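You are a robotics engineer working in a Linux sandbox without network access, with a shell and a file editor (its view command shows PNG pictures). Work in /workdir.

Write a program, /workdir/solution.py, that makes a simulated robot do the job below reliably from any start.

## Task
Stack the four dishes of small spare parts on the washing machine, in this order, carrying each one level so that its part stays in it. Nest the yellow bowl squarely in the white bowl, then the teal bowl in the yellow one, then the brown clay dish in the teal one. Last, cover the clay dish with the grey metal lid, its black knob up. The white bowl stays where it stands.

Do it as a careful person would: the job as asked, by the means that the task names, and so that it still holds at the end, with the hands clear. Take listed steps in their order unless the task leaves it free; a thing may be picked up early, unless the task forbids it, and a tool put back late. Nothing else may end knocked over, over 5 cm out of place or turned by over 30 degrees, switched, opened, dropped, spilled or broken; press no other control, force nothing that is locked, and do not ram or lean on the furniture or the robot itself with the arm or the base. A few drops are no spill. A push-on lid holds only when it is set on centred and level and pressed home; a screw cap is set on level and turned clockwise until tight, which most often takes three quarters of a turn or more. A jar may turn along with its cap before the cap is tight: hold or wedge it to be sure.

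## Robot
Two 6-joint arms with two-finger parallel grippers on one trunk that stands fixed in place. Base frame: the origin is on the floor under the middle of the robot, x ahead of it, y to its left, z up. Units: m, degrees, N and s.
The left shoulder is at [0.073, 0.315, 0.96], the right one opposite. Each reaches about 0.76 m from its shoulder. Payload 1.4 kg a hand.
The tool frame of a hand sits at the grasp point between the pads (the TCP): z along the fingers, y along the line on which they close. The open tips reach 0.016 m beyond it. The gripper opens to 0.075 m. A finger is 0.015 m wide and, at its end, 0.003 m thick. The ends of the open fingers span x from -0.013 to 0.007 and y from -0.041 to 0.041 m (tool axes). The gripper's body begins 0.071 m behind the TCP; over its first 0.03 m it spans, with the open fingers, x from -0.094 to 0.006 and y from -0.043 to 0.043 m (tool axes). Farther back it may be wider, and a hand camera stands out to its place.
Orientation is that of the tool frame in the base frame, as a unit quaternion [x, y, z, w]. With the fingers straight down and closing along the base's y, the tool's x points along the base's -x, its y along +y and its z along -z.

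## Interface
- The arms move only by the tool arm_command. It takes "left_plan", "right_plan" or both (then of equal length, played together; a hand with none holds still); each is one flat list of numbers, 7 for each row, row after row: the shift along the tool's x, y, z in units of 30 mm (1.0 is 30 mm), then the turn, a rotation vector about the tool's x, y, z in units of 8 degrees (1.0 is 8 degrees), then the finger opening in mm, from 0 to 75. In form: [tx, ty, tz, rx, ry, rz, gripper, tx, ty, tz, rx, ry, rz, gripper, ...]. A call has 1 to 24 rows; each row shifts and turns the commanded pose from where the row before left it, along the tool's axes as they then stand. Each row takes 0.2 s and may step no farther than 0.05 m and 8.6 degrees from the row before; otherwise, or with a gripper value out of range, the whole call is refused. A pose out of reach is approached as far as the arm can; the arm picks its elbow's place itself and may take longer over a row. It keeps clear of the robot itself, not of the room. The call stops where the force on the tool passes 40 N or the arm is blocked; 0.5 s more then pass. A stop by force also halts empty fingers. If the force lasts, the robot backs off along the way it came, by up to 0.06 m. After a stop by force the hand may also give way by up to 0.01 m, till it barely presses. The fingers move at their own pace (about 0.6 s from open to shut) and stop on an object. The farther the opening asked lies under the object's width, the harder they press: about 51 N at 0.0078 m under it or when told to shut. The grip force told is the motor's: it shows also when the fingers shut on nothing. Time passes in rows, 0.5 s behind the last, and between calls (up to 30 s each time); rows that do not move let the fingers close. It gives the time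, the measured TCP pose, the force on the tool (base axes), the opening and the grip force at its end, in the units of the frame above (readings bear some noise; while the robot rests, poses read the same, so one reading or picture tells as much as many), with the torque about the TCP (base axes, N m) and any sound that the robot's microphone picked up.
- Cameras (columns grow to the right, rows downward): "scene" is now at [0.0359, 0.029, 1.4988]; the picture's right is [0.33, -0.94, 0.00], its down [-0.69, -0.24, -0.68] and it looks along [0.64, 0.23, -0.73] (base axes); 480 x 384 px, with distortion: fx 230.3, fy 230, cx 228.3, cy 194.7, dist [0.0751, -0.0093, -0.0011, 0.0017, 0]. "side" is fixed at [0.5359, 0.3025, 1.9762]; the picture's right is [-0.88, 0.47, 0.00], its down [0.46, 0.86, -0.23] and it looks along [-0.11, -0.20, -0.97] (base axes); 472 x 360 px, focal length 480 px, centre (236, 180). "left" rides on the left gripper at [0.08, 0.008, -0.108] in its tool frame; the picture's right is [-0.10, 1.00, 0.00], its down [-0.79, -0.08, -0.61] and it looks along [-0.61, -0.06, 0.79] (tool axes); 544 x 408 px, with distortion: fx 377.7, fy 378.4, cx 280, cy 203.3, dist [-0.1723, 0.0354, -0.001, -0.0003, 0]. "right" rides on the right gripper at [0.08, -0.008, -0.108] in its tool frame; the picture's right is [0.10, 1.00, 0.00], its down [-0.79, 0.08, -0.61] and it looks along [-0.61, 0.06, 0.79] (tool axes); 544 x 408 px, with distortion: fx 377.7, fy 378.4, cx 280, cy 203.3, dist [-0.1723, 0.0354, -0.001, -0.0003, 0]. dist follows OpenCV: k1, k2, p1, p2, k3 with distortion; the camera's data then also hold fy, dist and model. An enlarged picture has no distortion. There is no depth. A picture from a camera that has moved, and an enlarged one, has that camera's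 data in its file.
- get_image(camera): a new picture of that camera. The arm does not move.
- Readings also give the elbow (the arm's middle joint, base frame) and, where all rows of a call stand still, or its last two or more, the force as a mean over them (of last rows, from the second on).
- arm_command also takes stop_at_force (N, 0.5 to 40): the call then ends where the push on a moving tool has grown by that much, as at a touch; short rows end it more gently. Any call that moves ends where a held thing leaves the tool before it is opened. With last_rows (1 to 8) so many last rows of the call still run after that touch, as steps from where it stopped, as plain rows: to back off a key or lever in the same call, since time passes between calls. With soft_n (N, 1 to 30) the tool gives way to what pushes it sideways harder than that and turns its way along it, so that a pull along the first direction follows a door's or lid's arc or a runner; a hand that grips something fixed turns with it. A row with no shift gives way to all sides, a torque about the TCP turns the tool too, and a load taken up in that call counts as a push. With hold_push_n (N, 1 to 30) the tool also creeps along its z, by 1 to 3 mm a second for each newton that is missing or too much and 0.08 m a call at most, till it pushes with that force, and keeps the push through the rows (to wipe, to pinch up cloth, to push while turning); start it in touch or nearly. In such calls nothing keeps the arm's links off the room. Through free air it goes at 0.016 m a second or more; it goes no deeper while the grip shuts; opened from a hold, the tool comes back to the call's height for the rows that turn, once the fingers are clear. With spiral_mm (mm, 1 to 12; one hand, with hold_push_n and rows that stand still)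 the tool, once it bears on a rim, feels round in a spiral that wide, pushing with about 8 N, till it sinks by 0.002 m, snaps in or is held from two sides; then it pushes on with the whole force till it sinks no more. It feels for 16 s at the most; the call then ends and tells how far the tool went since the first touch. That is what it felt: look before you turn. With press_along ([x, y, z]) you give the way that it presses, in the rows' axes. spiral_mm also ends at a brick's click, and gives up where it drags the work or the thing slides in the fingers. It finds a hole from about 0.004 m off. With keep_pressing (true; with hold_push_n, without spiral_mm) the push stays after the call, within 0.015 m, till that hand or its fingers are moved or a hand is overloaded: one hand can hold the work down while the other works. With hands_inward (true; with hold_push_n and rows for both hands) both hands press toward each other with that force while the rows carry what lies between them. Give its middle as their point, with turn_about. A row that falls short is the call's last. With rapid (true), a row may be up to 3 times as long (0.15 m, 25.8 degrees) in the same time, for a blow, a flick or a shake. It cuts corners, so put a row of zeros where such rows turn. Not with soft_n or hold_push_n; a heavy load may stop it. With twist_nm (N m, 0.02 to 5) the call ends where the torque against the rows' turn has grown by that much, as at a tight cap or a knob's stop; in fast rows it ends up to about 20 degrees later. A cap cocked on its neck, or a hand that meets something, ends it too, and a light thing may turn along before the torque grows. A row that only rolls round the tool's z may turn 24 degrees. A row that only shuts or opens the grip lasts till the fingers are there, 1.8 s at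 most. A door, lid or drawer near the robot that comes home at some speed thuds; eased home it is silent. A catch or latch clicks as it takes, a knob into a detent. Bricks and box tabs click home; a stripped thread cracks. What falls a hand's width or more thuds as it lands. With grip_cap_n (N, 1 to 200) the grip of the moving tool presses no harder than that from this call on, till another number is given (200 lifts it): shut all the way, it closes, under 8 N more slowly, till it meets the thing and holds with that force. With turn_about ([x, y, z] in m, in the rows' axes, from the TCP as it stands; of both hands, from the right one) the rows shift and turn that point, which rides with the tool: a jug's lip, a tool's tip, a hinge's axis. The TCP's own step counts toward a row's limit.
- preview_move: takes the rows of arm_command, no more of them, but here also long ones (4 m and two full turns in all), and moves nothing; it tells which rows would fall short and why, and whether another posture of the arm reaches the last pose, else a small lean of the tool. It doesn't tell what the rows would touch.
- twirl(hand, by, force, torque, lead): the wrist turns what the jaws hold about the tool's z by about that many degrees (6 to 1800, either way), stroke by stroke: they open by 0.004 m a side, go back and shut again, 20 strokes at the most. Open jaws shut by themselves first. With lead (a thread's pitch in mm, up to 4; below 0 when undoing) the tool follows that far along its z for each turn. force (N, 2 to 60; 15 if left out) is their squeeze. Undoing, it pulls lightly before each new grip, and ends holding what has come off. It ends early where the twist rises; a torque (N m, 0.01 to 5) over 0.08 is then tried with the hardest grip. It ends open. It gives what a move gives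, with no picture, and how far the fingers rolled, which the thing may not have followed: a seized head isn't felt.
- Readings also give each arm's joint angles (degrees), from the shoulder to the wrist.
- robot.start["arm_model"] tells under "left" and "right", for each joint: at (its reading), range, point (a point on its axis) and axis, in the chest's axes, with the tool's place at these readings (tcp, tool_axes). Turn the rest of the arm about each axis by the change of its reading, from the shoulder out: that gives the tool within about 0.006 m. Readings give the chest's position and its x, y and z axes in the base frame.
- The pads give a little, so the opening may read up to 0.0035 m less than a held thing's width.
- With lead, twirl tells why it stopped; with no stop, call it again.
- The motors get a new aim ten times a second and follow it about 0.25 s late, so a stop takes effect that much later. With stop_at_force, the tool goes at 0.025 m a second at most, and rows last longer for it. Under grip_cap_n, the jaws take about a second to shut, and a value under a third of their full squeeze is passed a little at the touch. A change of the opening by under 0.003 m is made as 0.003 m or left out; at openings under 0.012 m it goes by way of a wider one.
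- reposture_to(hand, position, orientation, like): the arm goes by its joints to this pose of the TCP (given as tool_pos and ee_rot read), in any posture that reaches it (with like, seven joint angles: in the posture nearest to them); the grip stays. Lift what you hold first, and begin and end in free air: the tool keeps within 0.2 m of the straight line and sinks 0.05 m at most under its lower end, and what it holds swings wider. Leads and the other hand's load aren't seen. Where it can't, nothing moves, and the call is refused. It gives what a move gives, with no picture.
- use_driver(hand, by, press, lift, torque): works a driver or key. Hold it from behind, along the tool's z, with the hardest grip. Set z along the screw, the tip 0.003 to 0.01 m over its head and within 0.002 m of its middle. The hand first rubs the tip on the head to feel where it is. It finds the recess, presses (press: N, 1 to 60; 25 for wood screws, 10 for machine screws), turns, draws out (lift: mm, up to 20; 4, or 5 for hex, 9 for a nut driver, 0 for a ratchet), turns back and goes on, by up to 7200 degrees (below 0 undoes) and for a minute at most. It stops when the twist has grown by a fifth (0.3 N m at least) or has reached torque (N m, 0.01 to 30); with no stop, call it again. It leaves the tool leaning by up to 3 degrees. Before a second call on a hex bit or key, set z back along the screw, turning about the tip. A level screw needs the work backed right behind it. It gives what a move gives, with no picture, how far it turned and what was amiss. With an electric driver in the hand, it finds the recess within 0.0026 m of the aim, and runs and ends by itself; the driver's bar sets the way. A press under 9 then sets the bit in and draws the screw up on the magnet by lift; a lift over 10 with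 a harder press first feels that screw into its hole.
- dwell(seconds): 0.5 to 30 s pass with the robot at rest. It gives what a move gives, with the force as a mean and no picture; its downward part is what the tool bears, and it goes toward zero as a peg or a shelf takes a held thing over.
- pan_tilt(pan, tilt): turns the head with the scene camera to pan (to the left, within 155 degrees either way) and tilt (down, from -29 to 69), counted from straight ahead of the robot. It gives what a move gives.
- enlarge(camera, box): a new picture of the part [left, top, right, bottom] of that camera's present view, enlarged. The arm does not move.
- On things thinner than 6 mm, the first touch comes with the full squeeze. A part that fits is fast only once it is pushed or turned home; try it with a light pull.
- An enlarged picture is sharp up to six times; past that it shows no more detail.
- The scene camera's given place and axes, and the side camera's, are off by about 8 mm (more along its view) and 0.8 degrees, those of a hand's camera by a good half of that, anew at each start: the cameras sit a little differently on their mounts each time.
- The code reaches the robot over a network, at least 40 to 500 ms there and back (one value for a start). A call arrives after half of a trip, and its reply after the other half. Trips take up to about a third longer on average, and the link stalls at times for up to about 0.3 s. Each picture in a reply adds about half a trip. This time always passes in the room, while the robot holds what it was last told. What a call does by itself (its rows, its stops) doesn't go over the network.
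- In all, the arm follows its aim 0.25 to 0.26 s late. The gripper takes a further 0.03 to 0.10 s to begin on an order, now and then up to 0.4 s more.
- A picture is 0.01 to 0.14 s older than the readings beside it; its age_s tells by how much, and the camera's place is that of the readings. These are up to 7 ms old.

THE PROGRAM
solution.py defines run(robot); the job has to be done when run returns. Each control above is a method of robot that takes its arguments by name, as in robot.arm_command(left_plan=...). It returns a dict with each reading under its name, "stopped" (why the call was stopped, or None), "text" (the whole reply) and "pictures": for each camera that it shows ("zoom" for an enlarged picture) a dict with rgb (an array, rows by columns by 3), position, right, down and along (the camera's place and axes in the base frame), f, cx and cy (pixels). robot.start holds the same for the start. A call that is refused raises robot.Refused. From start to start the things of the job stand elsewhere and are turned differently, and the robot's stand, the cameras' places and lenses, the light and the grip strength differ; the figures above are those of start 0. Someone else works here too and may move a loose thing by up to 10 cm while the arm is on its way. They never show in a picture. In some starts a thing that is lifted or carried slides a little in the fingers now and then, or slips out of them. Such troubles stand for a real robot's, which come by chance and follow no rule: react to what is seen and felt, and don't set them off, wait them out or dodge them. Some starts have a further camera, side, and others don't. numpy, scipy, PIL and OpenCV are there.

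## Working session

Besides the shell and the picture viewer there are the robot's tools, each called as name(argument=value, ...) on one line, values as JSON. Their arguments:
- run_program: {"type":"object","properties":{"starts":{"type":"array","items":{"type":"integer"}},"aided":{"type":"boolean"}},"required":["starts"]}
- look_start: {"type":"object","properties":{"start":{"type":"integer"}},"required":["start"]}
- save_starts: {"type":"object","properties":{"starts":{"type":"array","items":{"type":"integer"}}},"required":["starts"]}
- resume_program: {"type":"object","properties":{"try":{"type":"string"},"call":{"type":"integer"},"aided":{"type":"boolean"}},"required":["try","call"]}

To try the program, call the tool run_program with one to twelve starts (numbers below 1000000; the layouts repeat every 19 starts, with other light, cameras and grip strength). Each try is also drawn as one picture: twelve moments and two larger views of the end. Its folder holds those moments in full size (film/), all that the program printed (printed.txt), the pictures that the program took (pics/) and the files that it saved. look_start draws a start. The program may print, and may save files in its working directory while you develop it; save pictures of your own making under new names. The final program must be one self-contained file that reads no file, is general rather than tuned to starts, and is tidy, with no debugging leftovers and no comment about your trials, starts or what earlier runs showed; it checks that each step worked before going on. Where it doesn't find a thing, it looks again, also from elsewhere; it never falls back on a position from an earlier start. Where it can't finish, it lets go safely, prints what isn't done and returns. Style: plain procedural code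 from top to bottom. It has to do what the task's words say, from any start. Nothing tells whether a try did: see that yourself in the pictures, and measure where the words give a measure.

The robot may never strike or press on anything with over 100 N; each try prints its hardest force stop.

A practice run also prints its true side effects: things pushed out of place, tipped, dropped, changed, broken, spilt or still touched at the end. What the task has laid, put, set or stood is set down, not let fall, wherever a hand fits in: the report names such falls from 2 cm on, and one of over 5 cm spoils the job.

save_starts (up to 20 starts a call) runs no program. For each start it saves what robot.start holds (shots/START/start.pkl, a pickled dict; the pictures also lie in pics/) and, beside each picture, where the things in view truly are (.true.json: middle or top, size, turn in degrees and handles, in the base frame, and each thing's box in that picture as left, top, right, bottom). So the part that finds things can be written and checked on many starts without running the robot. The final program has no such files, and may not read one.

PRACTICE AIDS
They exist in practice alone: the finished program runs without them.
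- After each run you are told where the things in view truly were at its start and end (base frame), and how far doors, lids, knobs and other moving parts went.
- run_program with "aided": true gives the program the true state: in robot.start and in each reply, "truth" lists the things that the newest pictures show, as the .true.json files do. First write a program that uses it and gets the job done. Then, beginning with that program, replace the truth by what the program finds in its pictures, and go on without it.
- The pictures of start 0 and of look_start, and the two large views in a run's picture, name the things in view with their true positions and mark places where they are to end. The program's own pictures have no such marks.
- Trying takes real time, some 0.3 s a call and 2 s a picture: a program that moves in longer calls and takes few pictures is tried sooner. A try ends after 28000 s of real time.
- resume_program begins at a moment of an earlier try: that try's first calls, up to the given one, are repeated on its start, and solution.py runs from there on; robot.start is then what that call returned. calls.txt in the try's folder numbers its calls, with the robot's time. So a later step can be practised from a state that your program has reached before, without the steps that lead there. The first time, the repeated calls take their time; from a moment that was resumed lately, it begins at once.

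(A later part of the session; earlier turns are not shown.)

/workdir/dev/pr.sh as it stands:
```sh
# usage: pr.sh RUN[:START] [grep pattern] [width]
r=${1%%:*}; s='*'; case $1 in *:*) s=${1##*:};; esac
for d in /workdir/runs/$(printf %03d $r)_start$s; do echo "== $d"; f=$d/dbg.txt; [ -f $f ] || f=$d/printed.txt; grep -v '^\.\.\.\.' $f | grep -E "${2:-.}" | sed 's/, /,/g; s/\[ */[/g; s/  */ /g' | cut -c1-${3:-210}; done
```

```bash
cd /workdir && sh dev/pr.sh 17:6 | cut -c1-200 | tail -50; cat dev/dbg.py; cat dev/build.sh
```

```text
== /workdir/runs/017_start6
 fit 0 scene clay d [-0.1 0.2 0.4] tilt [-0.4 0. ] m 0.47 c 1 dbt 1.2 err [6. 4. -3.]
 fit 1 scene clay d [0.1 -0.1 0.3] tilt [-0.3 0.1] m 0.48 c 1 dbt 1.2 err [6. 4. -4.]
 bear [-0.4 -0.4 24.9] [-0.3 0.1] sunk 2.7 excess 1.3
 down t 225.7 w 0.0045 30.4 F [1.1,0.0,-0.8] lag [-10. 6. -19.] | teal [0.512,0.065,0.93] 1 113.0 | clay [0.512,0.065,0.987] 1 74.0 | part [0. 0.] 1
 fit 2 scene clay d [-0.6 -1. -0.1] tilt [-0. 0.] m 0.48 c 1 dbt 1.2 err [5. 4. -4.]
 bear [0.2 -0.7 21. ] [-0. 0.] sunk 3.8 excess 0.0
 down t 227.4 w 0.0045 30.5 F [-0.5,1.0,-1.4] lag [-9. 6. -19.] | teal [0.512,0.065,0.93] 1 113.0 | clay [0.513,0.065,0.983] 1 74.0 | part [0. 0.] 1
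 fit 3 scene clay d [-0.1 0.1 -0.2] tilt [0.1 -0. ] m 0.48 c 1 dbt 1.2 err [6. 4. -3.]
 bear [-0.2 -0.7 18.6] [0.1 -0. ] sunk 2.4 excess 1.6
 down t 229.1 w 0.0045 30.3 F [0.1,-1.1,0.4] lag [-9. 6. -17.] | teal [0.512,0.065,0.93] 1 113.0 | clay [0.512,0.065,0.98] 1 74.0 | part [0. 0.] 1
 fit 4 scene clay d [-0.7 -0.3 -0.9] tilt [0.3 -0.2] m 0.49 c 1 dbt 1.2 err [5. 4. -3.]
 bear [-0.7 -0.6 9.6] [0.3 -0.2] sunk 8.5 excess 0.0
 down t 231.0 w 0.0045 30.2 F [6.8,-2.8,0.6] lag [-9. 6. -22.] | teal [0.512,0.065,0.93] 1 113.0 | clay [0.512,0.065,0.972] 1 74.0 | part [0. 0.] 1
 fit 5 scene clay d [0.4 0.1 0.7] tilt [0.3 -0.2] m 0.48 c 1 dbt 1.2 err [5. 4. -3.]
 bear [-0.6 -0.6 8.4] [0.3 -0.2] sunk 1.6 excess 2.4
 down t 232.7 w 0.0045 29.9 F [3.1,-2.9,-1.4] lag [-10. 5. -19.] | teal [0.512,0.065,0.93] 1 113.0 | clay [0.512,0.065,0.97] 1 74.0 | part [0. 0.] 1
 fit 6 scene clay d [-0.1 -0.2 1. ] tilt [0.3 0.1] m 0.48 c 1 dbt 1.2 err [5. 4. -3.]
 bear [-0.8 -0.1 5.7] [0.3 0.1] sunk 3.2 excess 0.0
 down t 234.4 w 0.0045 30.2 F [3.3,-1.5,0.7] lag [-8. 5. -19.] | teal [0.512,0.065,0.93] 1 113.0 | clay [0.512,0.065,0.967] 1 74.0 | part [0. 0.] 1
 fit 7 scene clay d [-0. 0.1 0.1] tilt [0. 0.2] m 0.48 c 1 dbt 1.2 err [5. 4. -3.]
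 bear [-0.5 -0.2 5.8] [0. 0.2] sunk -0.0 excess 4.0
 down t 236.2 w 0.0045 30.5 F [3.3,-1.7,1.8] lag [-8. 4. -15.] | teal [0.512,0.065,0.93] 1 113.0 | clay [0.513,0.065,0.967] 1 73.0 | part [-1. 0.] 1
 fit 8 scene clay d [0.1 -0.6 0.5] tilt [-0.1 0.3] m 0.48 c 1 dbt 1.2 err [5. 4. -3.]
 bear [-0.3 -0.3 5.7] [-0.1 0.3] sunk 0.4 excess 7.6
 down t 237.9 w 0.0045 30.8 F [0.3,-0.6,1.1] lag [-6. 4. -12.] | teal [0.512,0.065,0.93] 1 113.0 | clay [0.513,0.065,0.967] 1 74.0 | part [-1. 0.] 1
 fit 9 scene clay d [-0. -0.3 0.2] tilt [-0.1 0.3] m 0.48 c 1 dbt 1.2 err [5. 4. -3.]
 bear [-0.3 -0.3 5.6] [-0.1 0.3] sunk 0.1 excess 11.5
 down t 239.6 w 0.0045 30.1 F [-0.4,-1.1,-0.1] lag [-4. 3. -8.] | teal [0.512,0.065,0.93] 1 113.0 | clay [0.513,0.065,0.967] 1 74.0 | part [-1. 0.] 1
 fit 10 scene clay d [0.6 1. 0.4] tilt [-0.1 0.4] m 0.48 c 1 dbt 1.2 err [5. 4. -3.]
 bear [-0.3 -0.3 5.4] [-0.1 0.4] sunk 0.4 excess 15.1
 down t 241.3 w 0.0045 30.1 F [-5.9,2.1,-2.0] lag [-2. 0. -4.] | teal [0.512,0.065,0.93] 1 113.0 | clay [0.513,0.065,0.967] 1 74.0 | part [-1. 0.] 1
 seated t 243.1 w 0.0045 30.8 F [-6.3,3.3,-2.1] lag [-0. -1. -1.] | teal [0.512,0.065,0.93] 1 113.0 | clay [0.513,0.065,0.967] 1 74.0 | part [-1. 0.] 1
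 clear t 259.1 w 0.075 0.0 F [0.3,-0.3,0.8] lag [1. 0. -1.] | teal [0.512,0.065,0.93] 1 113.0 | clay [0.513,0.065,0.967] 1 74.0
 fit 11 scene clay d [-0.5 -0.3 5.8] tilt [-0.4 0.6] m 0.63 c 1 dbt 1.1 err [5. 4. -3.]
 stands? clay [-0.5 -0.3 5.8] [-0.4 0.6]


import pickle, traceback
np.set_printoptions(precision=4, suppress=True, linewidth=160)
LOG = dict(pics=[], fits=[], moves=[], snaps=[])
CALLS = [0]
import builtins
OUT = []
def print(*a):
    OUT.append(" ".join(str(v) for v in a))
def dbg_names(things):
    out = {}
    for t in things or ():
        n = {"bowl": "white", "clay bowl": "clay", "pot lid": "lid", "coat button": "button", "tap washer": "washer", "thread reel": "reel", "hex nut": "nut"}.get(t["name"])
        if t["name"] == "plastic bowl":
            n = "plastic"
            for u in things:
                if u["name"] in ("mill bowl", "fruit bowl") and np.linalg.norm(np.subtract(u["top"], t["centre"])) < 0.0295 and abs(np.linalg.norm(np.subtract(u["top"], t["centre"])) - 0.028) < 0.0016:
                    n = "yellow" if u["name"] == "mill bowl" else "teal"
        if t["name"] == "breakfast bowl":
            out.setdefault("white", dict(centre=[t["top"][0], t["top"][1], t["top"][2] + 0.028], tilt=-1, yaw=t["yaw"]))
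        if n:
            out[n] = t
    return out
def dbg_pic(reply, cam):
    pic = list(reply["pictures"].values())[0]
    pic["n"] = len(LOG["pics"])
    state.truth = dbg_names(reply.get("truth"))
    LOG["pics"].append(dict(cam=cam, pic={k: v for k, v in pic.items() if k != "rgb"}, png=cv2.imencode(".png", pic["rgb"])[1], truth=state.truth, t=state.reply["time_s"],
                            tools={h: reading(h) for h in HANDS}))
def dbg_fit(pic, name, guess, shift, tip, M, match, doubt):
    LOG["fits"].append(dict(n=pic.get("n"), position=pic["position"], name=name, guess=guess, shift=shift, tip=tip, M=M, match=match, doubt=doubt, dbg=pic["dbg"]))
    if pic.get("n") is None or not hasattr(state, "reply") or (len(LOG["fits"]) > 1 and LOG["fits"][-2]["n"] == pic["n"] and LOG["fits"][-2]["name"] == name and match < LOG["fits"][-2]["match"] + 0.08):
        return
    t = getattr(state, "truth", {}).get(name)
    err = "" if not t else " err %s" % ((apply(M, (0, 0, {"clay": 0.028, "lid": 0.023}.get(name, 0.033))) - t["centre"]) * 1000).round(0)
    print("  fit %d %s %s d %s tilt %s m %.2f c %d dbt %.1f%s" % (pic["n"], LOG["pics"][pic["n"]]["cam"], name, ((rim_middle(name, M) - rim_middle(name, guess)) * 1000).round(1),
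          np.degrees(M[:2, 2]).round(1) if name != "fingers" else "", match, looks_right(pic, name, M), doubt * 1000, err))
def dbg_move(hand):
    r = state.reply
    LOG["moves"].append(dict(hand=hand, aim=state.aim[hand], sent=state.sent[hand], read=reading(hand), t=r["time_s"], force=r[hand + "_wrist_force"], q=r.get(hand + "_joint angles"), width=r[hand + "_grip_width"], truth=dbg_names(r.get("truth"))))
    for k, v in r.items():
        if any(w in k for w in ("reach", "sound", "hear", "micro")) or (k == "stopped" and v):
            print("  !! t", r["time_s"], k, v)
def dbg_truth(tag, name, hand):
    r = state.reply
    t = dbg_names(r.get("truth"))
    print(" ", tag, "t", r["time_s"], "w", r[hand + "_grip_width"], r[hand + "_finger_force"], "F", r[hand + "_wrist_force"], "lag", (gap(state.aim[hand], reading(hand))[0] * 1000).round(0),
          *["| %s %s %s %s" % (n, t[n]["centre"], t[n].get("tilt"), t[n].get("yaw")) for n in (ORDER[ORDER.index(name) - 1], name) if n in t],
          *["| part %s %s" % ((np.subtract(t[p]["centre"], t[name]["centre"])[:2] * 1000).round(), t[p]["tilt"]) for p in [dict(yellow="button", teal="washer", clay="reel").get(name)] if p in t and name in t])
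def dbg_snap(tag, plan):
    keep = {k: v for k, v in vars(state).items() if k not in ("robot", "reply", "truth")}
    keep["head"] = {k: (np.zeros(v.shape, np.uint8)[:, :, :0] if k == "rgb" else v) for k, v in state.head.items() if k not in ("soft", "dbg")}
    if keep.get("held"):
        keep["held"] = SimpleNamespace(**{k: v for k, v in vars(keep["held"]).items() if k != "picture"})
    LOG["snaps"].append((tag, CALLS[0], pickle.dumps((keep, plan))))
    print("snap", tag, "call", CALLS[0])
class Counting:
    def __init__(self, robot):
        self.robot = robot
    def __getattr__(self, name):
        f = getattr(self.robot, name)
        if name in ("start", "Refused"):
            return f
        def call(**k):
            CALLS[0] += 1
            return f(**k)
        return call
def dbg_jumps():
    last = {}
    for m in sorted(LOG["moves"] + LOG["pics"], key=lambda m: m["t"]):
        tools = list(m["tools"].values()) if "tools" in m else [m["read"]]
        for n in ORDER:
            t = m["truth"].get(n)
            if not t:
                continue
            c = np.array(t["centre"])
            near = min(np.linalg.norm(T[:3, 3] - c) for T in tools)
            if n in last and np.linalg.norm(c - last[n][1]) > 0.012 and near > 0.1 and last[n][2] > 0.1:
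                print("!! jump", n, "t", last[n][0], m["t"], last[n][1], c, "tool %.2f -> %.2f" % (last[n][2], near))
            last[n] = m["t"], c, near
plain_run = run
def run(robot):
    try:
        plain_run(Counting(robot))
    except Exception:
        print(traceback.format_exc())
    dbg_jumps()
    pickle.dump(LOG, open("log.pkl", "wb"))
    open("dbg.txt", "w").write("\n".join(OUT) + "\n")
    builtins.print("\n".join(l[:120] for l in OUT if l.startswith(("The ", "Not", "Trace", "Done")) or "!!" in l or l.startswith(("Back", "Giving"))))
cd /workdir; cat dev/main.py dev/dbg.py > solution.py; python3 -m py_compile solution.py
```

```bash
cd /workdir && sh dev/build.sh
```

```text
(no output)
```

run_program(starts=[1,17,2,7,9,8], aided=true)

```text
start 1: the program ran to its end; ended at 356 s after 252 calls; force stops 0; side effects: none; picture: runs/018_start1/film.png
truly, at the start (base frame, m): plastic bowl middle [0.471, 0.25, 0.883], turned 90.0 degrees; breakfast bowl top [0.531, 0.05, 0.855], turned 90.0 degrees; plastic bowl middle [0.651, -0.14, 0.883], turned 90.0 degrees; mill bowl top [0.471, 0.25, 0.855], turned 90.0 degrees; clay bowl middle [0.651, 0.23, 0.878], turned 90.0 degrees; fruit bowl top [0.651, -0.14, 0.855], turned 90.0 degrees; pot lid middle [0.471, -0.16, 0.873], turned 90.0 degrees; washing machine start button middle [0.404, -0.225, 0.76], slid to -0.0 (shut 0.0, open 0.002); coat button middle [0.471, 0.25, 0.857], turned 90.0 degrees; tumble dryer start button middle [0.384, 0.415, 0.76], slid to -0.0 (shut 0.0, open 0.002); clothes peg middle [0.483, 0.42, 0.855], turned 121.0 degrees; washing machine power button middle [0.404, -0.12, 0.76], slid to -0.0 (shut 0.0, open 0.002); arm of a red peg middle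 [0.491, 0.427, 0.855], turned to -0.0 degrees (shut 0.0, open 22.0); washing machine soap drawer middle [0.487, 0.216, 0.77], slid to 0.0 (shut 0.0, open 0.2); tumble dryer power button middle [0.384, 0.52, 0.76], slid to -0.0 (shut 0.0, open 0.002); clothes peg middle [0.506, 0.48, 0.855], turned 113.0 degrees
truly, at the end (base frame, m): plastic bowl middle [0.532, 0.05, 0.906], turned 73.0 degrees; breakfast bowl top [0.532, 0.051, 0.855], turned 90.0 degrees; plastic bowl middle [0.532, 0.051, 0.933], turned 109.0 degrees; mill bowl top [0.532, 0.05, 0.878], turned 73.0 degrees; clay bowl middle [0.532, 0.051, 0.97], turned 74.0 degrees; fruit bowl top [0.532, 0.05, 0.905], turned 109.0 degrees; pot lid middle [0.531, 0.053, 1.021], turned 109.0 degrees; clothes peg middle [0.466, 0.524, 0.855], turned 53.0 degrees; arm of a yellow peg middle [0.476, 0.519, 0.855], turned to -0.0 degrees (shut 0.0, open 22.0); clothes peg middle [0.481, 0.585, 0.855], turned -164.0 degrees; arm of a pink peg middle [0.476, 0.595, 0.855], turned to -0.0 degrees (shut 0.0, open 22.0); clothes peg middle [0.506, 0.48, 0.855], turned 113.0 degrees; arm of a pink peg middle [0.465, 0.632, 0.855], turned to -0.0 degrees (shut 0.0, open 22.0); arm of a blue peg middle [0.515, 0.486, 0.855], turned to -0.0 degrees (shut 0.0, open 22.0); clothes peg middle [0.483, 0.42, 0.855], turned 121.0 degrees; clothes peg middle [0.465, 0.643, 0.855], turned -10.0 degrees
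truly, parts that move: washing machine start button slides from 0 (shut) to 2 (open) mm: -0 at the start, -0 to -0 on the way, -0 at the end; tumble dryer start button slides from 0 (shut) to 2 (open) mm: -0 at the start, -0 to -0 on the way, -0 at the end; washing machine power button slides from 0 (shut) to 2 (open) mm: -0 at the start, -0 to -0 on the way, -0 at the end; arm of a red peg turns from 0 (shut) to 22 (open) degrees: -0 at the start, -0 to -0 on the way, -0 at the end; washing machine soap drawer slides from 0 (shut) to 200 (open) mm: 0 at the start, 0 to 0 on the way, 0 at the end; tumble dryer power button slides from 0 (shut) to 2 (open) mm: -0 at the start, -0 to -0 on the way, -0 at the end; arm of a yellow peg turns from 0 (shut) to 22 (open) degrees: -0 at the start, -0 to -0 on the way, -0 at the end; arm of a pink peg turns from 0 (shut) to 22 (open) degrees: -0 at the start, -0 to -0 on the way, -0 at the end
Done: the dishes are stacked and covered.

start 17: the program ran to its end; ended at 407 s after 325 calls; force stops 0; side effects: none; picture: runs/018_start17/film.png
truly, at the start (base frame, m): plastic bowl middle [0.55, 0.329, 0.883], turned 90.0 degrees; breakfast bowl top [0.61, 0.129, 0.855], turned 90.0 degrees; plastic bowl middle [0.73, -0.061, 0.883], turned 90.0 degrees; mill bowl top [0.55, 0.329, 0.855], turned 90.0 degrees; clay bowl middle [0.73, 0.309, 0.878], turned 90.0 degrees; fruit bowl top [0.73, -0.061, 0.855], turned 90.0 degrees; pot lid middle [0.55, -0.081, 0.873], turned 90.0 degrees; tumble dryer power button middle [0.434, 0.62, 0.76], slid to -0.0 (shut 0.0, open 0.002); tumble dryer start button middle [0.434, 0.515, 0.76], slid to -0.0 (shut 0.0, open 0.002); washing machine start button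 middle [0.454, -0.125, 0.76], slid to -0.0 (shut 0.0, open 0.002); clothes peg middle [0.533, 0.52, 0.855], turned 121.0 degrees; tumble dryer program dial middle [0.426, 0.775, 0.776], turned to -0.0 degrees (shut 0.0, open 315.0); arm of a red peg middle [0.541, 0.527, 0.855], turned to -0.0 degrees (shut 0.0, open 22.0); clothes peg middle [0.531, 0.685, 0.855], turned -164.0 degrees; arm of a pink peg middle [0.526, 0.695, 0.855], turned to -0.0 degrees (shut 0.0, open 22.0); clothes peg middle [0.556, 0.58, 0.855], turned 113.0 degrees
truly, at the end (base frame, m): plastic bowl middle [0.609, 0.137, 0.896], turned 90.0 degrees; breakfast bowl top [0.608, 0.137, 0.855], turned 91.0 degrees; plastic bowl middle [0.61, 0.137, 0.93], turned 106.0 degrees; mill bowl top [0.609, 0.137, 0.868], turned 90.0 degrees; clay bowl middle [0.608, 0.137, 0.967], turned 85.0 degrees; fruit bowl top [0.611, 0.137, 0.902], turned 106.0 degrees; pot lid middle [0.608, 0.137, 1.018], turned 111.0 degrees; clothes peg middle [0.533, 0.52, 0.855], turned 121.0 degrees; arm of a red peg middle [0.541, 0.527, 0.855], turned to -0.0 degrees (shut 0.0, open 22.0); clothes peg middle [0.556, 0.58, 0.855], turned 113.0 degrees; arm of a blue peg middle [0.565, 0.586, 0.855], turned to -0.0 degrees (shut 0.0, open 22.0); clothes peg middle [0.531, 0.685, 0.855], turned -164.0 degrees; arm of a pink peg middle [0.526, 0.695, 0.855], turned to -0.0 degrees (shut 0.0, open 22.0); arm of a green peg middle [0.621, 0.571, 0.855], turned to -0.0 degrees (shut 0.0, open 22.0); arm of a pink peg middle [0.515, 0.732, 0.855], turned to -0.0 degrees (shut 0.0, open 22.0); clothes peg middle [0.629, 0.532, 0.855], turned 4.0 degrees
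truly, parts that move: tumble dryer power button slides from 0 (shut) to 2 (open) mm: -0 at the start, -0 to -0 on the way, -0 at the end; tumble dryer start button slides from 0 (shut) to 2 (open) mm: -0 at the start, -0 to -0 on the way, -0 at the end; washing machine start button slides from 0 (shut) to 2 (open) mm: -0 at the start, -0 to -0 on the way, -0 at the end; tumble dryer program dial turns from 0 (shut) to 315 (open) degrees: -0 at the start, -0 to -0 on the way, -0 at the end; arm of a red peg turns from 0 (shut) to 22 (open) degrees: -0 at the start, -0 to -0 on the way, -0 at the end; arm of a pink peg turns from 0 (shut) to 22 (open) degrees: -0 at the start, -0 to -0 on the way, -0 at the end; arm of a pink peg turns from 0 (shut) to 22 (open) degrees: -0 at the start, -0 to -0 on the way, -0 at the end; arm of a pink peg turns from 0 (shut) to 22 (open) degrees: -0 at the start, -0 to -0 on the way, -0 at the end
  !! t 109.3 stopped stopped in row 2 (right hand): the held thing left the tool; the commanded pose is now the measured
The teal bowl: the right arm didn't get there: stopped in row 2 (right hand): the held thing left the tool; the commande
The clay dish: the fingers don't get round it.
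Done: the dishes are stacked and covered.

start 2: the program ran to its end; ended at 391 s after 251 calls; force stops 0; side effects: none; picture: runs/018_start2/film.png
truly, at the start (base frame, m): plastic bowl middle [0.527, 0.3, 0.883], turned 90.0 degrees; breakfast bowl top [0.587, 0.1, 0.855], turned 90.0 degrees; plastic bowl middle [0.707, -0.09, 0.883], turned 90.0 degrees; mill bowl top [0.527, 0.3, 0.855], turned 90.0 degrees; clay bowl middle [0.707, 0.28, 0.878], turned 90.0 degrees; fruit bowl top [0.707, -0.09, 0.855], turned 90.0 degrees; pot lid middle [0.502, -0.136, 0.873], turned -148.0 degrees; tumble dryer power button middle [0.384, 0.57, 0.76], slid to -0.0 (shut 0.0, open 0.002); washing machine start button middle [0.404, -0.175, 0.76], slid to -0.0 (shut 0.0, open 0.002); clothes peg middle [0.466, 0.574, 0.855], turned 53.0 degrees; arm of a yellow peg middle [0.476, 0.569, 0.855], turned to -0.0 degrees (shut 0.0, open 22.0); tumble dryer start button middle [0.384, 0.465, 0.76], slid to -0.0 (shut 0.0, open 0.002); tumble dryer program dial middle [0.376, 0.725, 0.776], turned to -0.0 degrees (shut 0.0, open 315.0); clothes peg middle [0.481, 0.635, 0.855], turned -164.0 degrees; arm of a pink peg middle [0.476, 0.645, 0.855], turned to -0.0 degrees (shut 0.0, open 22.0); arm of a pink peg middle [0.465, 0.682, 0.855], turned to -0.0 degrees (shut 0.0, open 22.0)
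truly, at the end (base frame, m): plastic bowl middle [0.585, 0.109, 0.896], turned 87.0 degrees; breakfast bowl top [0.584, 0.109, 0.855], turned 91.0 degrees; plastic bowl middle [0.585, 0.11, 0.923], turned 88.0 degrees; mill bowl top [0.585, 0.109, 0.868], turned 87.0 degrees; clay bowl middle [0.587, 0.108, 0.96], turned 77.0 degrees; fruit bowl top [0.585, 0.11, 0.895], turned 88.0 degrees; pot lid middle [0.586, 0.109, 1.011], turned -125.0 degrees; clothes peg middle [0.466, 0.574, 0.855], turned 53.0 degrees; arm of a yellow peg middle [0.476, 0.569, 0.855], turned to -0.0 degrees (shut 0.0, open 22.0); clothes peg middle [0.483, 0.47, 0.855], turned 121.0 degrees; arm of a red peg middle [0.491, 0.477, 0.855], turned to -0.0 degrees (shut 0.0, open 22.0); clothes peg middle [0.506, 0.53, 0.855], turned 113.0 degrees; arm of a blue peg middle [0.515, 0.536, 0.855], turned to -0.0 degrees (shut 0.0, open 22.0); clothes peg middle [0.481, 0.635, 0.855], turned -164.0 degrees; arm of a pink peg middle [0.476, 0.645, 0.855], turned to -0.0 degrees (shut 0.0, open 22.0); arm of a pink peg middle [0.465, 0.682, 0.855], turned to -0.0 degrees (shut 0.0, open 22.0)
truly, parts that move: tumble dryer power button slides from 0 (shut) to 2 (open) mm: -0 at the start, -0 to -0 on the way, -0 at the end; washing machine start button slides from 0 (shut) to 2 (open) mm: -0 at the start, -0 to -0 on the way, -0 at the end; arm of a yellow peg turns from 0 (shut) to 22 (open) degrees: -0 at the start, -0 to -0 on the way, -0 at the end; tumble dryer start button slides from 0 (shut) to 2 (open) mm: -0 at the start, -0 to -0 on the way, -0 at the end; tumble dryer program dial turns from 0 (shut) to 315 (open) degrees: -0 at the start, -0 to -0 on the way, -0 at the end; arm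 of a pink peg turns from 0 (shut) to 22 (open) degrees: -0 at the start, -0 to -0 on the way, -0 at the end; arm of a pink peg turns from 0 (shut) to 22 (open) degrees: -0 at the start, -0 to -0 on the way, -0 at the end; arm of a red peg turns from 0 (shut) to 22 (open) degrees: -0 at the start, -0 to -0 on the way, -0 at the end
Done: the dishes are stacked and covered.

start 7: the program ran to its end; ended at 344 s after 254 calls; force stops 0; side effects: none; picture: runs/018_start7/film.png
truly, at the start (base frame, m): plastic bowl middle [0.506, 0.3, 0.883], turned 90.0 degrees; breakfast bowl top [0.566, 0.1, 0.855], turned 90.0 degrees; plastic bowl middle [0.686, -0.09, 0.883], turned 90.0 degrees; mill bowl top [0.506, 0.3, 0.855], turned 90.0 degrees; clay bowl middle [0.686, 0.28, 0.878], turned 90.0 degrees; fruit bowl top [0.686, -0.09, 0.855], turned 90.0 degrees; pot lid middle [0.48, -0.137, 0.873], turned -121.0 degrees; clothes peg middle [0.416, 0.574, 0.855], turned 53.0 degrees; tumble dryer power button middle [0.334, 0.57, 0.76], slid to -0.0 (shut 0.0, open 0.002); arm of a yellow peg middle [0.426, 0.569, 0.855], turned to -0.0 degrees (shut 0.0, open 22.0); clothes peg middle [0.431, 0.635, 0.855], turned -164.0 degrees; arm of a pink peg middle [0.426, 0.645, 0.855], turned to -0.0 degrees (shut 0.0, open 22.0); tumble dryer start button middle [0.334, 0.465, 0.76], slid to -0.0 (shut 0.0, open 0.002); clothes peg middle [0.456, 0.53, 0.855], turned 113.0 degrees; washing machine start button middle [0.354, -0.175, 0.76], slid to -0.0 (shut 0.0, open 0.002); clothes peg middle [0.433, 0.47, 0.855], turned 121.0 degrees
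truly, at the end (base frame, m): plastic bowl middle [0.566, 0.107, 0.896], turned 86.0 degrees; breakfast bowl top [0.566, 0.107, 0.855], turned 90.0 degrees; plastic bowl middle [0.566, 0.107, 0.923], turned 122.0 degrees; mill bowl top [0.566, 0.107, 0.868], turned 86.0 degrees; clay bowl middle [0.568, 0.104, 0.96], turned 78.0 degrees; fruit bowl top [0.566, 0.107, 0.895], turned 122.0 degrees; pot lid middle [0.568, 0.107, 1.011], turned -95.0 degrees; clothes peg middle [0.416, 0.574, 0.855], turned 53.0 degrees; arm of a yellow peg middle [0.426, 0.569, 0.855], turned to -0.0 degrees (shut 0.0, open 22.0); clothes peg middle [0.433, 0.47, 0.855], turned 121.0 degrees; arm of a red peg middle [0.441, 0.477, 0.855], turned to -0.0 degrees (shut 0.0, open 22.0); clothes peg middle [0.456, 0.53, 0.855], turned 113.0 degrees; arm of a blue peg middle [0.465, 0.536, 0.855], turned to -0.0 degrees (shut 0.0, open 22.0); clothes peg middle [0.431, 0.635, 0.855], turned -164.0 degrees; arm of a pink peg middle [0.426, 0.645, 0.855], turned to -0.0 degrees (shut 0.0, open 22.0); arm of a green peg middle [0.521, 0.521, 0.855], turned to -0.0 degrees (shut 0.0, open 22.0)
truly, parts that move: tumble dryer power button slides from 0 (shut) to 2 (open) mm: -0 at the start, -0 to -0 on the way, -0 at the end; arm of a yellow peg turns from 0 (shut) to 22 (open) degrees: -0 at the start, -0 to -0 on the way, -0 at the end; arm of a pink peg turns from 0 (shut) to 22 (open) degrees: -0 at the start, -0 to -0 on the way, -0 at the end; tumble dryer start button slides from 0 (shut) to 2 (open) mm: -0 at the start, -0 to -0 on the way, -0 at the end; washing machine start button slides from 0 (shut) to 2 (open) mm: -0 at the start, -0 to -0 on the way, -0 at the end; arm of a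 red peg turns from 0 (shut) to 22 (open) degrees: -0 at the start, -0 to -0 on the way, -0 at the end; arm of a blue peg turns from 0 (shut) to 22 (open) degrees: -0 at the start, -0 to -0 on the way, -0 at the end; arm of a green peg turns from 0 (shut) to 22 (open) degrees: -0 at the start, -0 to -0 on the way, -0 at the end
Done: the dishes are stacked and covered.

start 9: the program ran to its end; ended at 311 s after 259 calls; force stops 0; side effects: none; picture: runs/018_start9/film.png
truly, at the start (base frame, m): plastic bowl middle [0.556, 0.3, 0.883], turned 90.0 degrees; breakfast bowl top [0.616, 0.1, 0.855], turned 90.0 degrees; plastic bowl middle [0.736, -0.09, 0.883], turned 90.0 degrees; mill bowl top [0.556, 0.3, 0.855], turned 90.0 degrees; clay bowl middle [0.736, 0.28, 0.878], turned 90.0 degrees; fruit bowl top [0.736, -0.09, 0.855], turned 90.0 degrees; pot lid middle [0.486, -0.113, 0.873], turned 176.0 degrees; washing machine soap drawer middle [0.487, 0.266, 0.77], slid to 0.0 (shut 0.0, open 0.2); coat button middle [0.556, 0.3, 0.857], turned 90.0 degrees; washing machine start button middle [0.404, -0.175, 0.76], slid to -0.0 (shut 0.0, open 0.002); clothes peg middle [0.483, 0.47, 0.855], turned 121.0 degrees; arm of a red peg middle [0.491, 0.477, 0.855], turned to -0.0 degrees (shut 0.0, open 22.0); tumble dryer start button middle [0.384, 0.465, 0.76], slid to -0.0 (shut 0.0, open 0.002); washing machine program dial middle [0.396, 0.085, 0.776], turned to -0.0 degrees (shut 0.0, open 315.0); arm of a yellow peg middle [0.582, 0.471, 0.855], turned to -0.0 degrees (shut 0.0, open 22.0); clothes peg middle [0.506, 0.53, 0.855], turned 113.0 degrees
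truly, at the end (base frame, m): plastic bowl middle [0.617, 0.106, 0.901], turned 81.0 degrees; breakfast bowl top [0.617, 0.106, 0.855], turned 91.0 degrees; plastic bowl middle [0.617, 0.106, 0.933], turned 90.0 degrees; mill bowl top [0.617, 0.106, 0.873], turned 81.0 degrees; clay bowl middle [0.617, 0.106, 0.97], turned 76.0 degrees; fruit bowl top [0.617, 0.106, 0.905], turned 90.0 degrees; pot lid middle [0.617, 0.107, 1.021], turned -157.0 degrees; clothes peg middle [0.466, 0.574, 0.855], turned 53.0 degrees; arm of a yellow peg middle [0.476, 0.569, 0.855], turned to -0.0 degrees (shut 0.0, open 22.0); clothes peg middle [0.483, 0.47, 0.855], turned 121.0 degrees; arm of a red peg middle [0.491, 0.477, 0.855], turned to -0.0 degrees (shut 0.0, open 22.0); clothes peg middle [0.506, 0.53, 0.855], turned 113.0 degrees; arm of a blue peg middle [0.515, 0.536, 0.855], turned to -0.0 degrees (shut 0.0, open 22.0); clothes peg middle [0.481, 0.635, 0.855], turned -164.0 degrees; arm of a pink peg middle [0.476, 0.645, 0.855], turned to -0.0 degrees (shut 0.0, open 22.0); arm of a pink peg middle [0.465, 0.682, 0.855], turned to -0.0 degrees (shut 0.0, open 22.0)
truly, parts that move: washing machine soap drawer slides from 0 (shut) to 200 (open) mm: 0 at the start, 0 to 0 on the way, 0 at the end; washing machine start button slides from 0 (shut) to 2 (open) mm: -0 at the start, -0 to -0 on the way, -0 at the end; arm of a red peg turns from 0 (shut) to 22 (open) degrees: -0 at the start, -0 to -0 on the way, -0 at the end; tumble dryer start button slides from 0 (shut) to 2 (open) mm: -0 at the start, -0 to -0 on the way, -0 at the end; washing machine program dial turns from 0 (shut) to 315 (open) degrees: -0 at the start, -0 to -0 on the way, -0 at the end; arm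 of a yellow peg turns from 0 (shut) to 22 (open) degrees: -0 at the start, -0 to -0 on the way, -0 at the end; washing machine power button slides from 0 (shut) to 2 (open) mm: -0 at the start, -0 to -0 on the way, -0 at the end; arm of a blue peg turns from 0 (shut) to 22 (open) degrees: -0 at the start, -0 to -0 on the way, -0 at the end
Done: the dishes are stacked and covered.

start 8: the program ran to its end; ended at 384 s after 271 calls; force stops 0; side effects: none; picture: runs/018_start8/film.png
truly, at the start (base frame, m): plastic bowl middle [0.499, 0.25, 0.883], turned 90.0 degrees; breakfast bowl top [0.559, 0.05, 0.855], turned 90.0 degrees; plastic bowl middle [0.679, -0.14, 0.883], turned 90.0 degrees; mill bowl top [0.499, 0.25, 0.855], turned 90.0 degrees; clay bowl middle [0.679, 0.23, 0.878], turned 90.0 degrees; fruit bowl top [0.679, -0.14, 0.855], turned 90.0 degrees; pot lid middle [0.449, -0.167, 0.873], turned -51.0 degrees; washing machine start button middle [0.354, -0.225, 0.76], slid to -0.0 (shut 0.0, open 0.002); tumble dryer start button middle [0.334, 0.415, 0.76], slid to -0.0 (shut 0.0, open 0.002); clothes peg middle [0.433, 0.42, 0.855], turned 121.0 degrees; arm of a red peg middle [0.441, 0.427, 0.855], turned to -0.0 degrees (shut 0.0, open 22.0); washing machine soap drawer middle [0.437, 0.216, 0.77], slid to 0.0 (shut 0.0, open 0.2); coat button middle [0.499, 0.25, 0.857], turned 90.0 degrees; washing machine power button middle [0.354, -0.12, 0.76], slid to -0.0 (shut 0.0, open 0.002); clothes peg middle [0.456, 0.48, 0.855], turned 113.0 degrees; arm of a blue peg middle [0.465, 0.486, 0.855], turned to -0.0 degrees (shut 0.0, open 22.0)
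truly, at the end (base frame, m): plastic bowl middle [0.561, 0.049, 0.903], turned 76.0 degrees; breakfast bowl top [0.561, 0.049, 0.855], turned 89.0 degrees; plastic bowl middle [0.561, 0.048, 0.937], turned 102.0 degrees; mill bowl top [0.561, 0.049, 0.875], turned 76.0 degrees; clay bowl middle [0.559, 0.053, 0.97], turned 73.0 degrees; fruit bowl top [0.562, 0.047, 0.908], turned 102.0 degrees; pot lid middle [0.563, 0.047, 1.02], turned -26.0 degrees; clothes peg middle [0.416, 0.524, 0.855], turned 53.0 degrees; arm of a yellow peg middle [0.426, 0.519, 0.855], turned to -0.0 degrees (shut 0.0, open 22.0); clothes peg middle [0.456, 0.48, 0.855], turned 113.0 degrees; arm of a blue peg middle [0.465, 0.486, 0.855], turned to -0.0 degrees (shut 0.0, open 22.0); clothes peg middle [0.431, 0.585, 0.855], turned -164.0 degrees; arm of a pink peg middle [0.426, 0.595, 0.855], turned to -0.0 degrees (shut 0.0, open 22.0); arm of a red peg middle [0.441, 0.427, 0.855], turned to -0.0 degrees (shut 0.0, open 22.0); clothes peg middle [0.433, 0.42, 0.855], turned 121.0 degrees; clothes peg middle [0.5, 0.545, 0.855], turned 41.0 degrees
truly, parts that move: washing machine start button slides from 0 (shut) to 2 (open) mm: -0 at the start, -0 to -0 on the way, -0 at the end; tumble dryer start button slides from 0 (shut) to 2 (open) mm: -0 at the start, -0 to -0 on the way, -0 at the end; arm of a red peg turns from 0 (shut) to 22 (open) degrees: -0 at the start, -0 to -0 on the way, -0 at the end; washing machine soap drawer slides from 0 (shut) to 200 (open) mm: 0 at the start, 0 to 0 on the way, 0 at the end; washing machine power button slides from 0 (shut) to 2 (open) mm: -0 at the start, -0 to -0 on the way, -0 at the end; arm of a blue peg turns from 0 (shut) to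 22 (open) degrees: -0 at the start, -0 to -0 on the way, -0 at the end; arm of a yellow peg turns from 0 (shut) to 22 (open) degrees: -0 at the start, -0 to -0 on the way, -0 at the end; arm of a pink peg turns from 0 (shut) to 22 (open) degrees: -0 at the start, -0 to -0 on the way, -0 at the end
Done: the dishes are stacked and covered.
```

```bash
cd /workdir && sh dev/pr.sh 18 'plan|stands|The |Not|Giving|^==' 150; sh dev/pr.sh 18:17 | awk '/snap begin teal/{c++} c==1' | cut -c1-190 | head -40
```

```text
== /workdir/runs/018_start1
plan yellow left 120 120 40 0.3
 stands? yellow [-1.2 -0. 6.6] [-0.6 0.9]
plan teal right -120 -130 45 0.4
 stands? teal [1.9 1. 2.8] [-0.2 -1.5]
plan clay left 120 120 40 0.3
 stands? clay [-1.1 -0.4 0.7] [-0.3 0.9]
plan lid left 90 90 45 0.4
 stands? lid [-1.5 0.7 1.3] [0. 1.5]
== /workdir/runs/018_start17
plan yellow left 120 120 40 0.3
 stands? yellow [-1.3 7.5 -4. ] [0.2 -0.8]
plan teal right 140 120 65 10.0
The teal bowl: the right arm didn't get there: stopped in row 2 (right hand): the held thing left the tool; the commanded pose is now the measured one
 stands? teal [127.3 -182.6 -42.9] [1.7 0.1]
 stands? yellow [-1.9 -0.2 -3.5] [0.1 -0.9]
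plan teal right -110 -120 65 13.5
 stands? teal [0.3 0.6 5.2] [-0.6 -1.5]
plan clay left 130 120 50 1.1
The clay dish: the fingers don't get round it.
 stands? clay [121.1 171.2 -86.2] [0.7 0.2]
 stands? teal [0.2 1.2 5.1] [-0.5 -1.6]
plan clay left 110 120 50 1.3
 stands? clay [-0.7 0.1 5. ] [-0.5 0.5]
plan lid left 90 90 50 0.7
 stands? lid [0.7 -0.5 1.5] [-0.3 0.6]
== /workdir/runs/018_start2
plan yellow left 120 120 40 0.3
 stands? yellow [-3. 9.2 -4.2] [0.7 0.7]
plan teal right -110 -120 55 3.0
 stands? teal [0.9 0.8 -2.3] [-0. -0.3]
plan clay left 130 120 45 1.8
 stands? clay [0.9 -1.4 6. ] [-1. 0.9]
plan lid left 90 90 50 0.7
 stands? lid [0.1 0.6 1.1] [-1.1 1.2]
== /workdir/runs/018_start7
plan yellow left 120 120 40 0.3
 stands? yellow [-0.3 6.6 -3.7] [-0.1 0. ]
plan teal right -140 -120 60 3.6
 stands? teal [0.6 0.8 -3.3] [0.1 0. ]
plan clay left 120 120 45 0.6
 stands? clay [0.2 -2. 5.5] [-1.9 1.9]
plan lid left 90 90 50 0.7
 stands? lid [1.2 0.5 0.9] [-2.1 2.8]
== /workdir/runs/018_start8
plan yellow left 120 120 40 0.3
 stands? yellow [1.9 -1. 3.5] [-0.1 0.3]
plan teal right -130 -130 45 0.8
 stands? teal [0.1 0.4 4.1] [-0.5 -0.2]
plan clay left 130 120 40 1.0
 stands? clay [-1.4 1.3 2.9] [2.1 -4.2]
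plan lid left 90 90 50 0.7
 stands? lid [1.3 -0.5 -0. ] [3.4 -5.1]
== /workdir/runs/018_start9
plan yellow left 120 120 45 0.4
 stands? yellow [-0.4 5.7 0.5] [-0.3 0.6]
plan teal right -120 -120 65 10.6
 stands? teal [0.6 0.6 3.6] [-0.8 -0.6]
plan clay left 120 120 50 5.1
 stands? clay [0.1 -0.5 4.7] [-1. 0.8]
plan lid left 90 90 55 2.3
 stands? lid [-0.5 0.7 1.4] [-0.6 0.7]
snap begin teal call 75
plan teal right 140 120 65 10.0
 fit 34 right teal d [9.6 -6.3 25.3] tilt [-4. -4.6] m 0.79 c 1 dbt 0.6 err [-3. 2. 15.]
 fit 35 right teal d [-1.1 3.5 -0.4] tilt [-1.7 -1.8] m 0.75 c 1 dbt 0.9 err [-6. 4. 14.]
 fit 36 right teal d [-0.4 0.5 -3. ] tilt [-1.7 -1.8] m 0.67 c 1 dbt 0.6 err [-6. 5. 11.]
 before close t 100.3 w 0.045 0.1 F [-8.0,-1.7,0.1] lag [-0. -1. 2.] | yellow [0.609,0.137,0.896] 1 87.0 | teal [0.73,-0.061,0.883] 0 90.0 | part [0. 0.] 0
 touch t 104.8 w 0.0061 7.9 F [-1.0,-1.6,0.4] lag [-0. -1. 2.] | yellow [0.609,0.137,0.896] 1 87.0 | teal [0.731,-0.053,0.885] 3 98.0 | part [3. -3.] 3
 closed t 105.8 w 0.0058 15.2 F [-1.1,-0.8,1.4] lag [-0. -1. 2.] | yellow [0.609,0.137,0.896] 1 87.0 | teal [0.731,-0.053,0.885] 3 98.0 | part [3. -3.] 3
 !! t 109.3 stopped stopped in row 2 (right hand): the held thing left the tool; the commanded pose is now the measured one
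The teal bowl: the right arm didn't get there: stopped in row 2 (right hand): the held thing left the tool; the commanded pose is now the measured one.
 SETBACK t 109.3 w 0.0 19.2 F [-1.6,-0.4,-1.1] lag [0. 0. 0.] | yellow [0.609,0.137,0.896] 1 87.0 | teal [0.735,-0.046,0.885] 4 107.0 | part [5. -4.] 4
 fit 37 scene teal d [-5.5 -1. -2.5] tilt [0.1 -0.5] m 0.05 c 0 dbt 5.5 err [-148. 188. 30.]
 fit 38 scene teal d [6.5 14.9 0.2] tilt [1.7 0.1] m 0.71 c 1 dbt 1.9 err [-17. 6. -10.]
 stands? teal [127.3 -182.6 -42.9] [1.7 0.1]
 fit 39 scene yellow d [-0.6 -0.2 0.4] tilt [0.1 -0.9] m 0.61 c 1 dbt 1.7 err [-15. 6. -9.]
 stands? yellow [-1.9 -0.2 -3.5] [0.1 -0.9]
 fit 40 scene clay d [0.1 0.1 -0.1] tilt [0.7 0.2] m 0.62 c 1 dbt 1.5 err [-16. 5. -11.]
 fit 41 scene lid d [-0. 0. 0.1] tilt [0.8 0.1] m 0.88 c 1 dbt 1.2 err [-16. 7. -7.]
```

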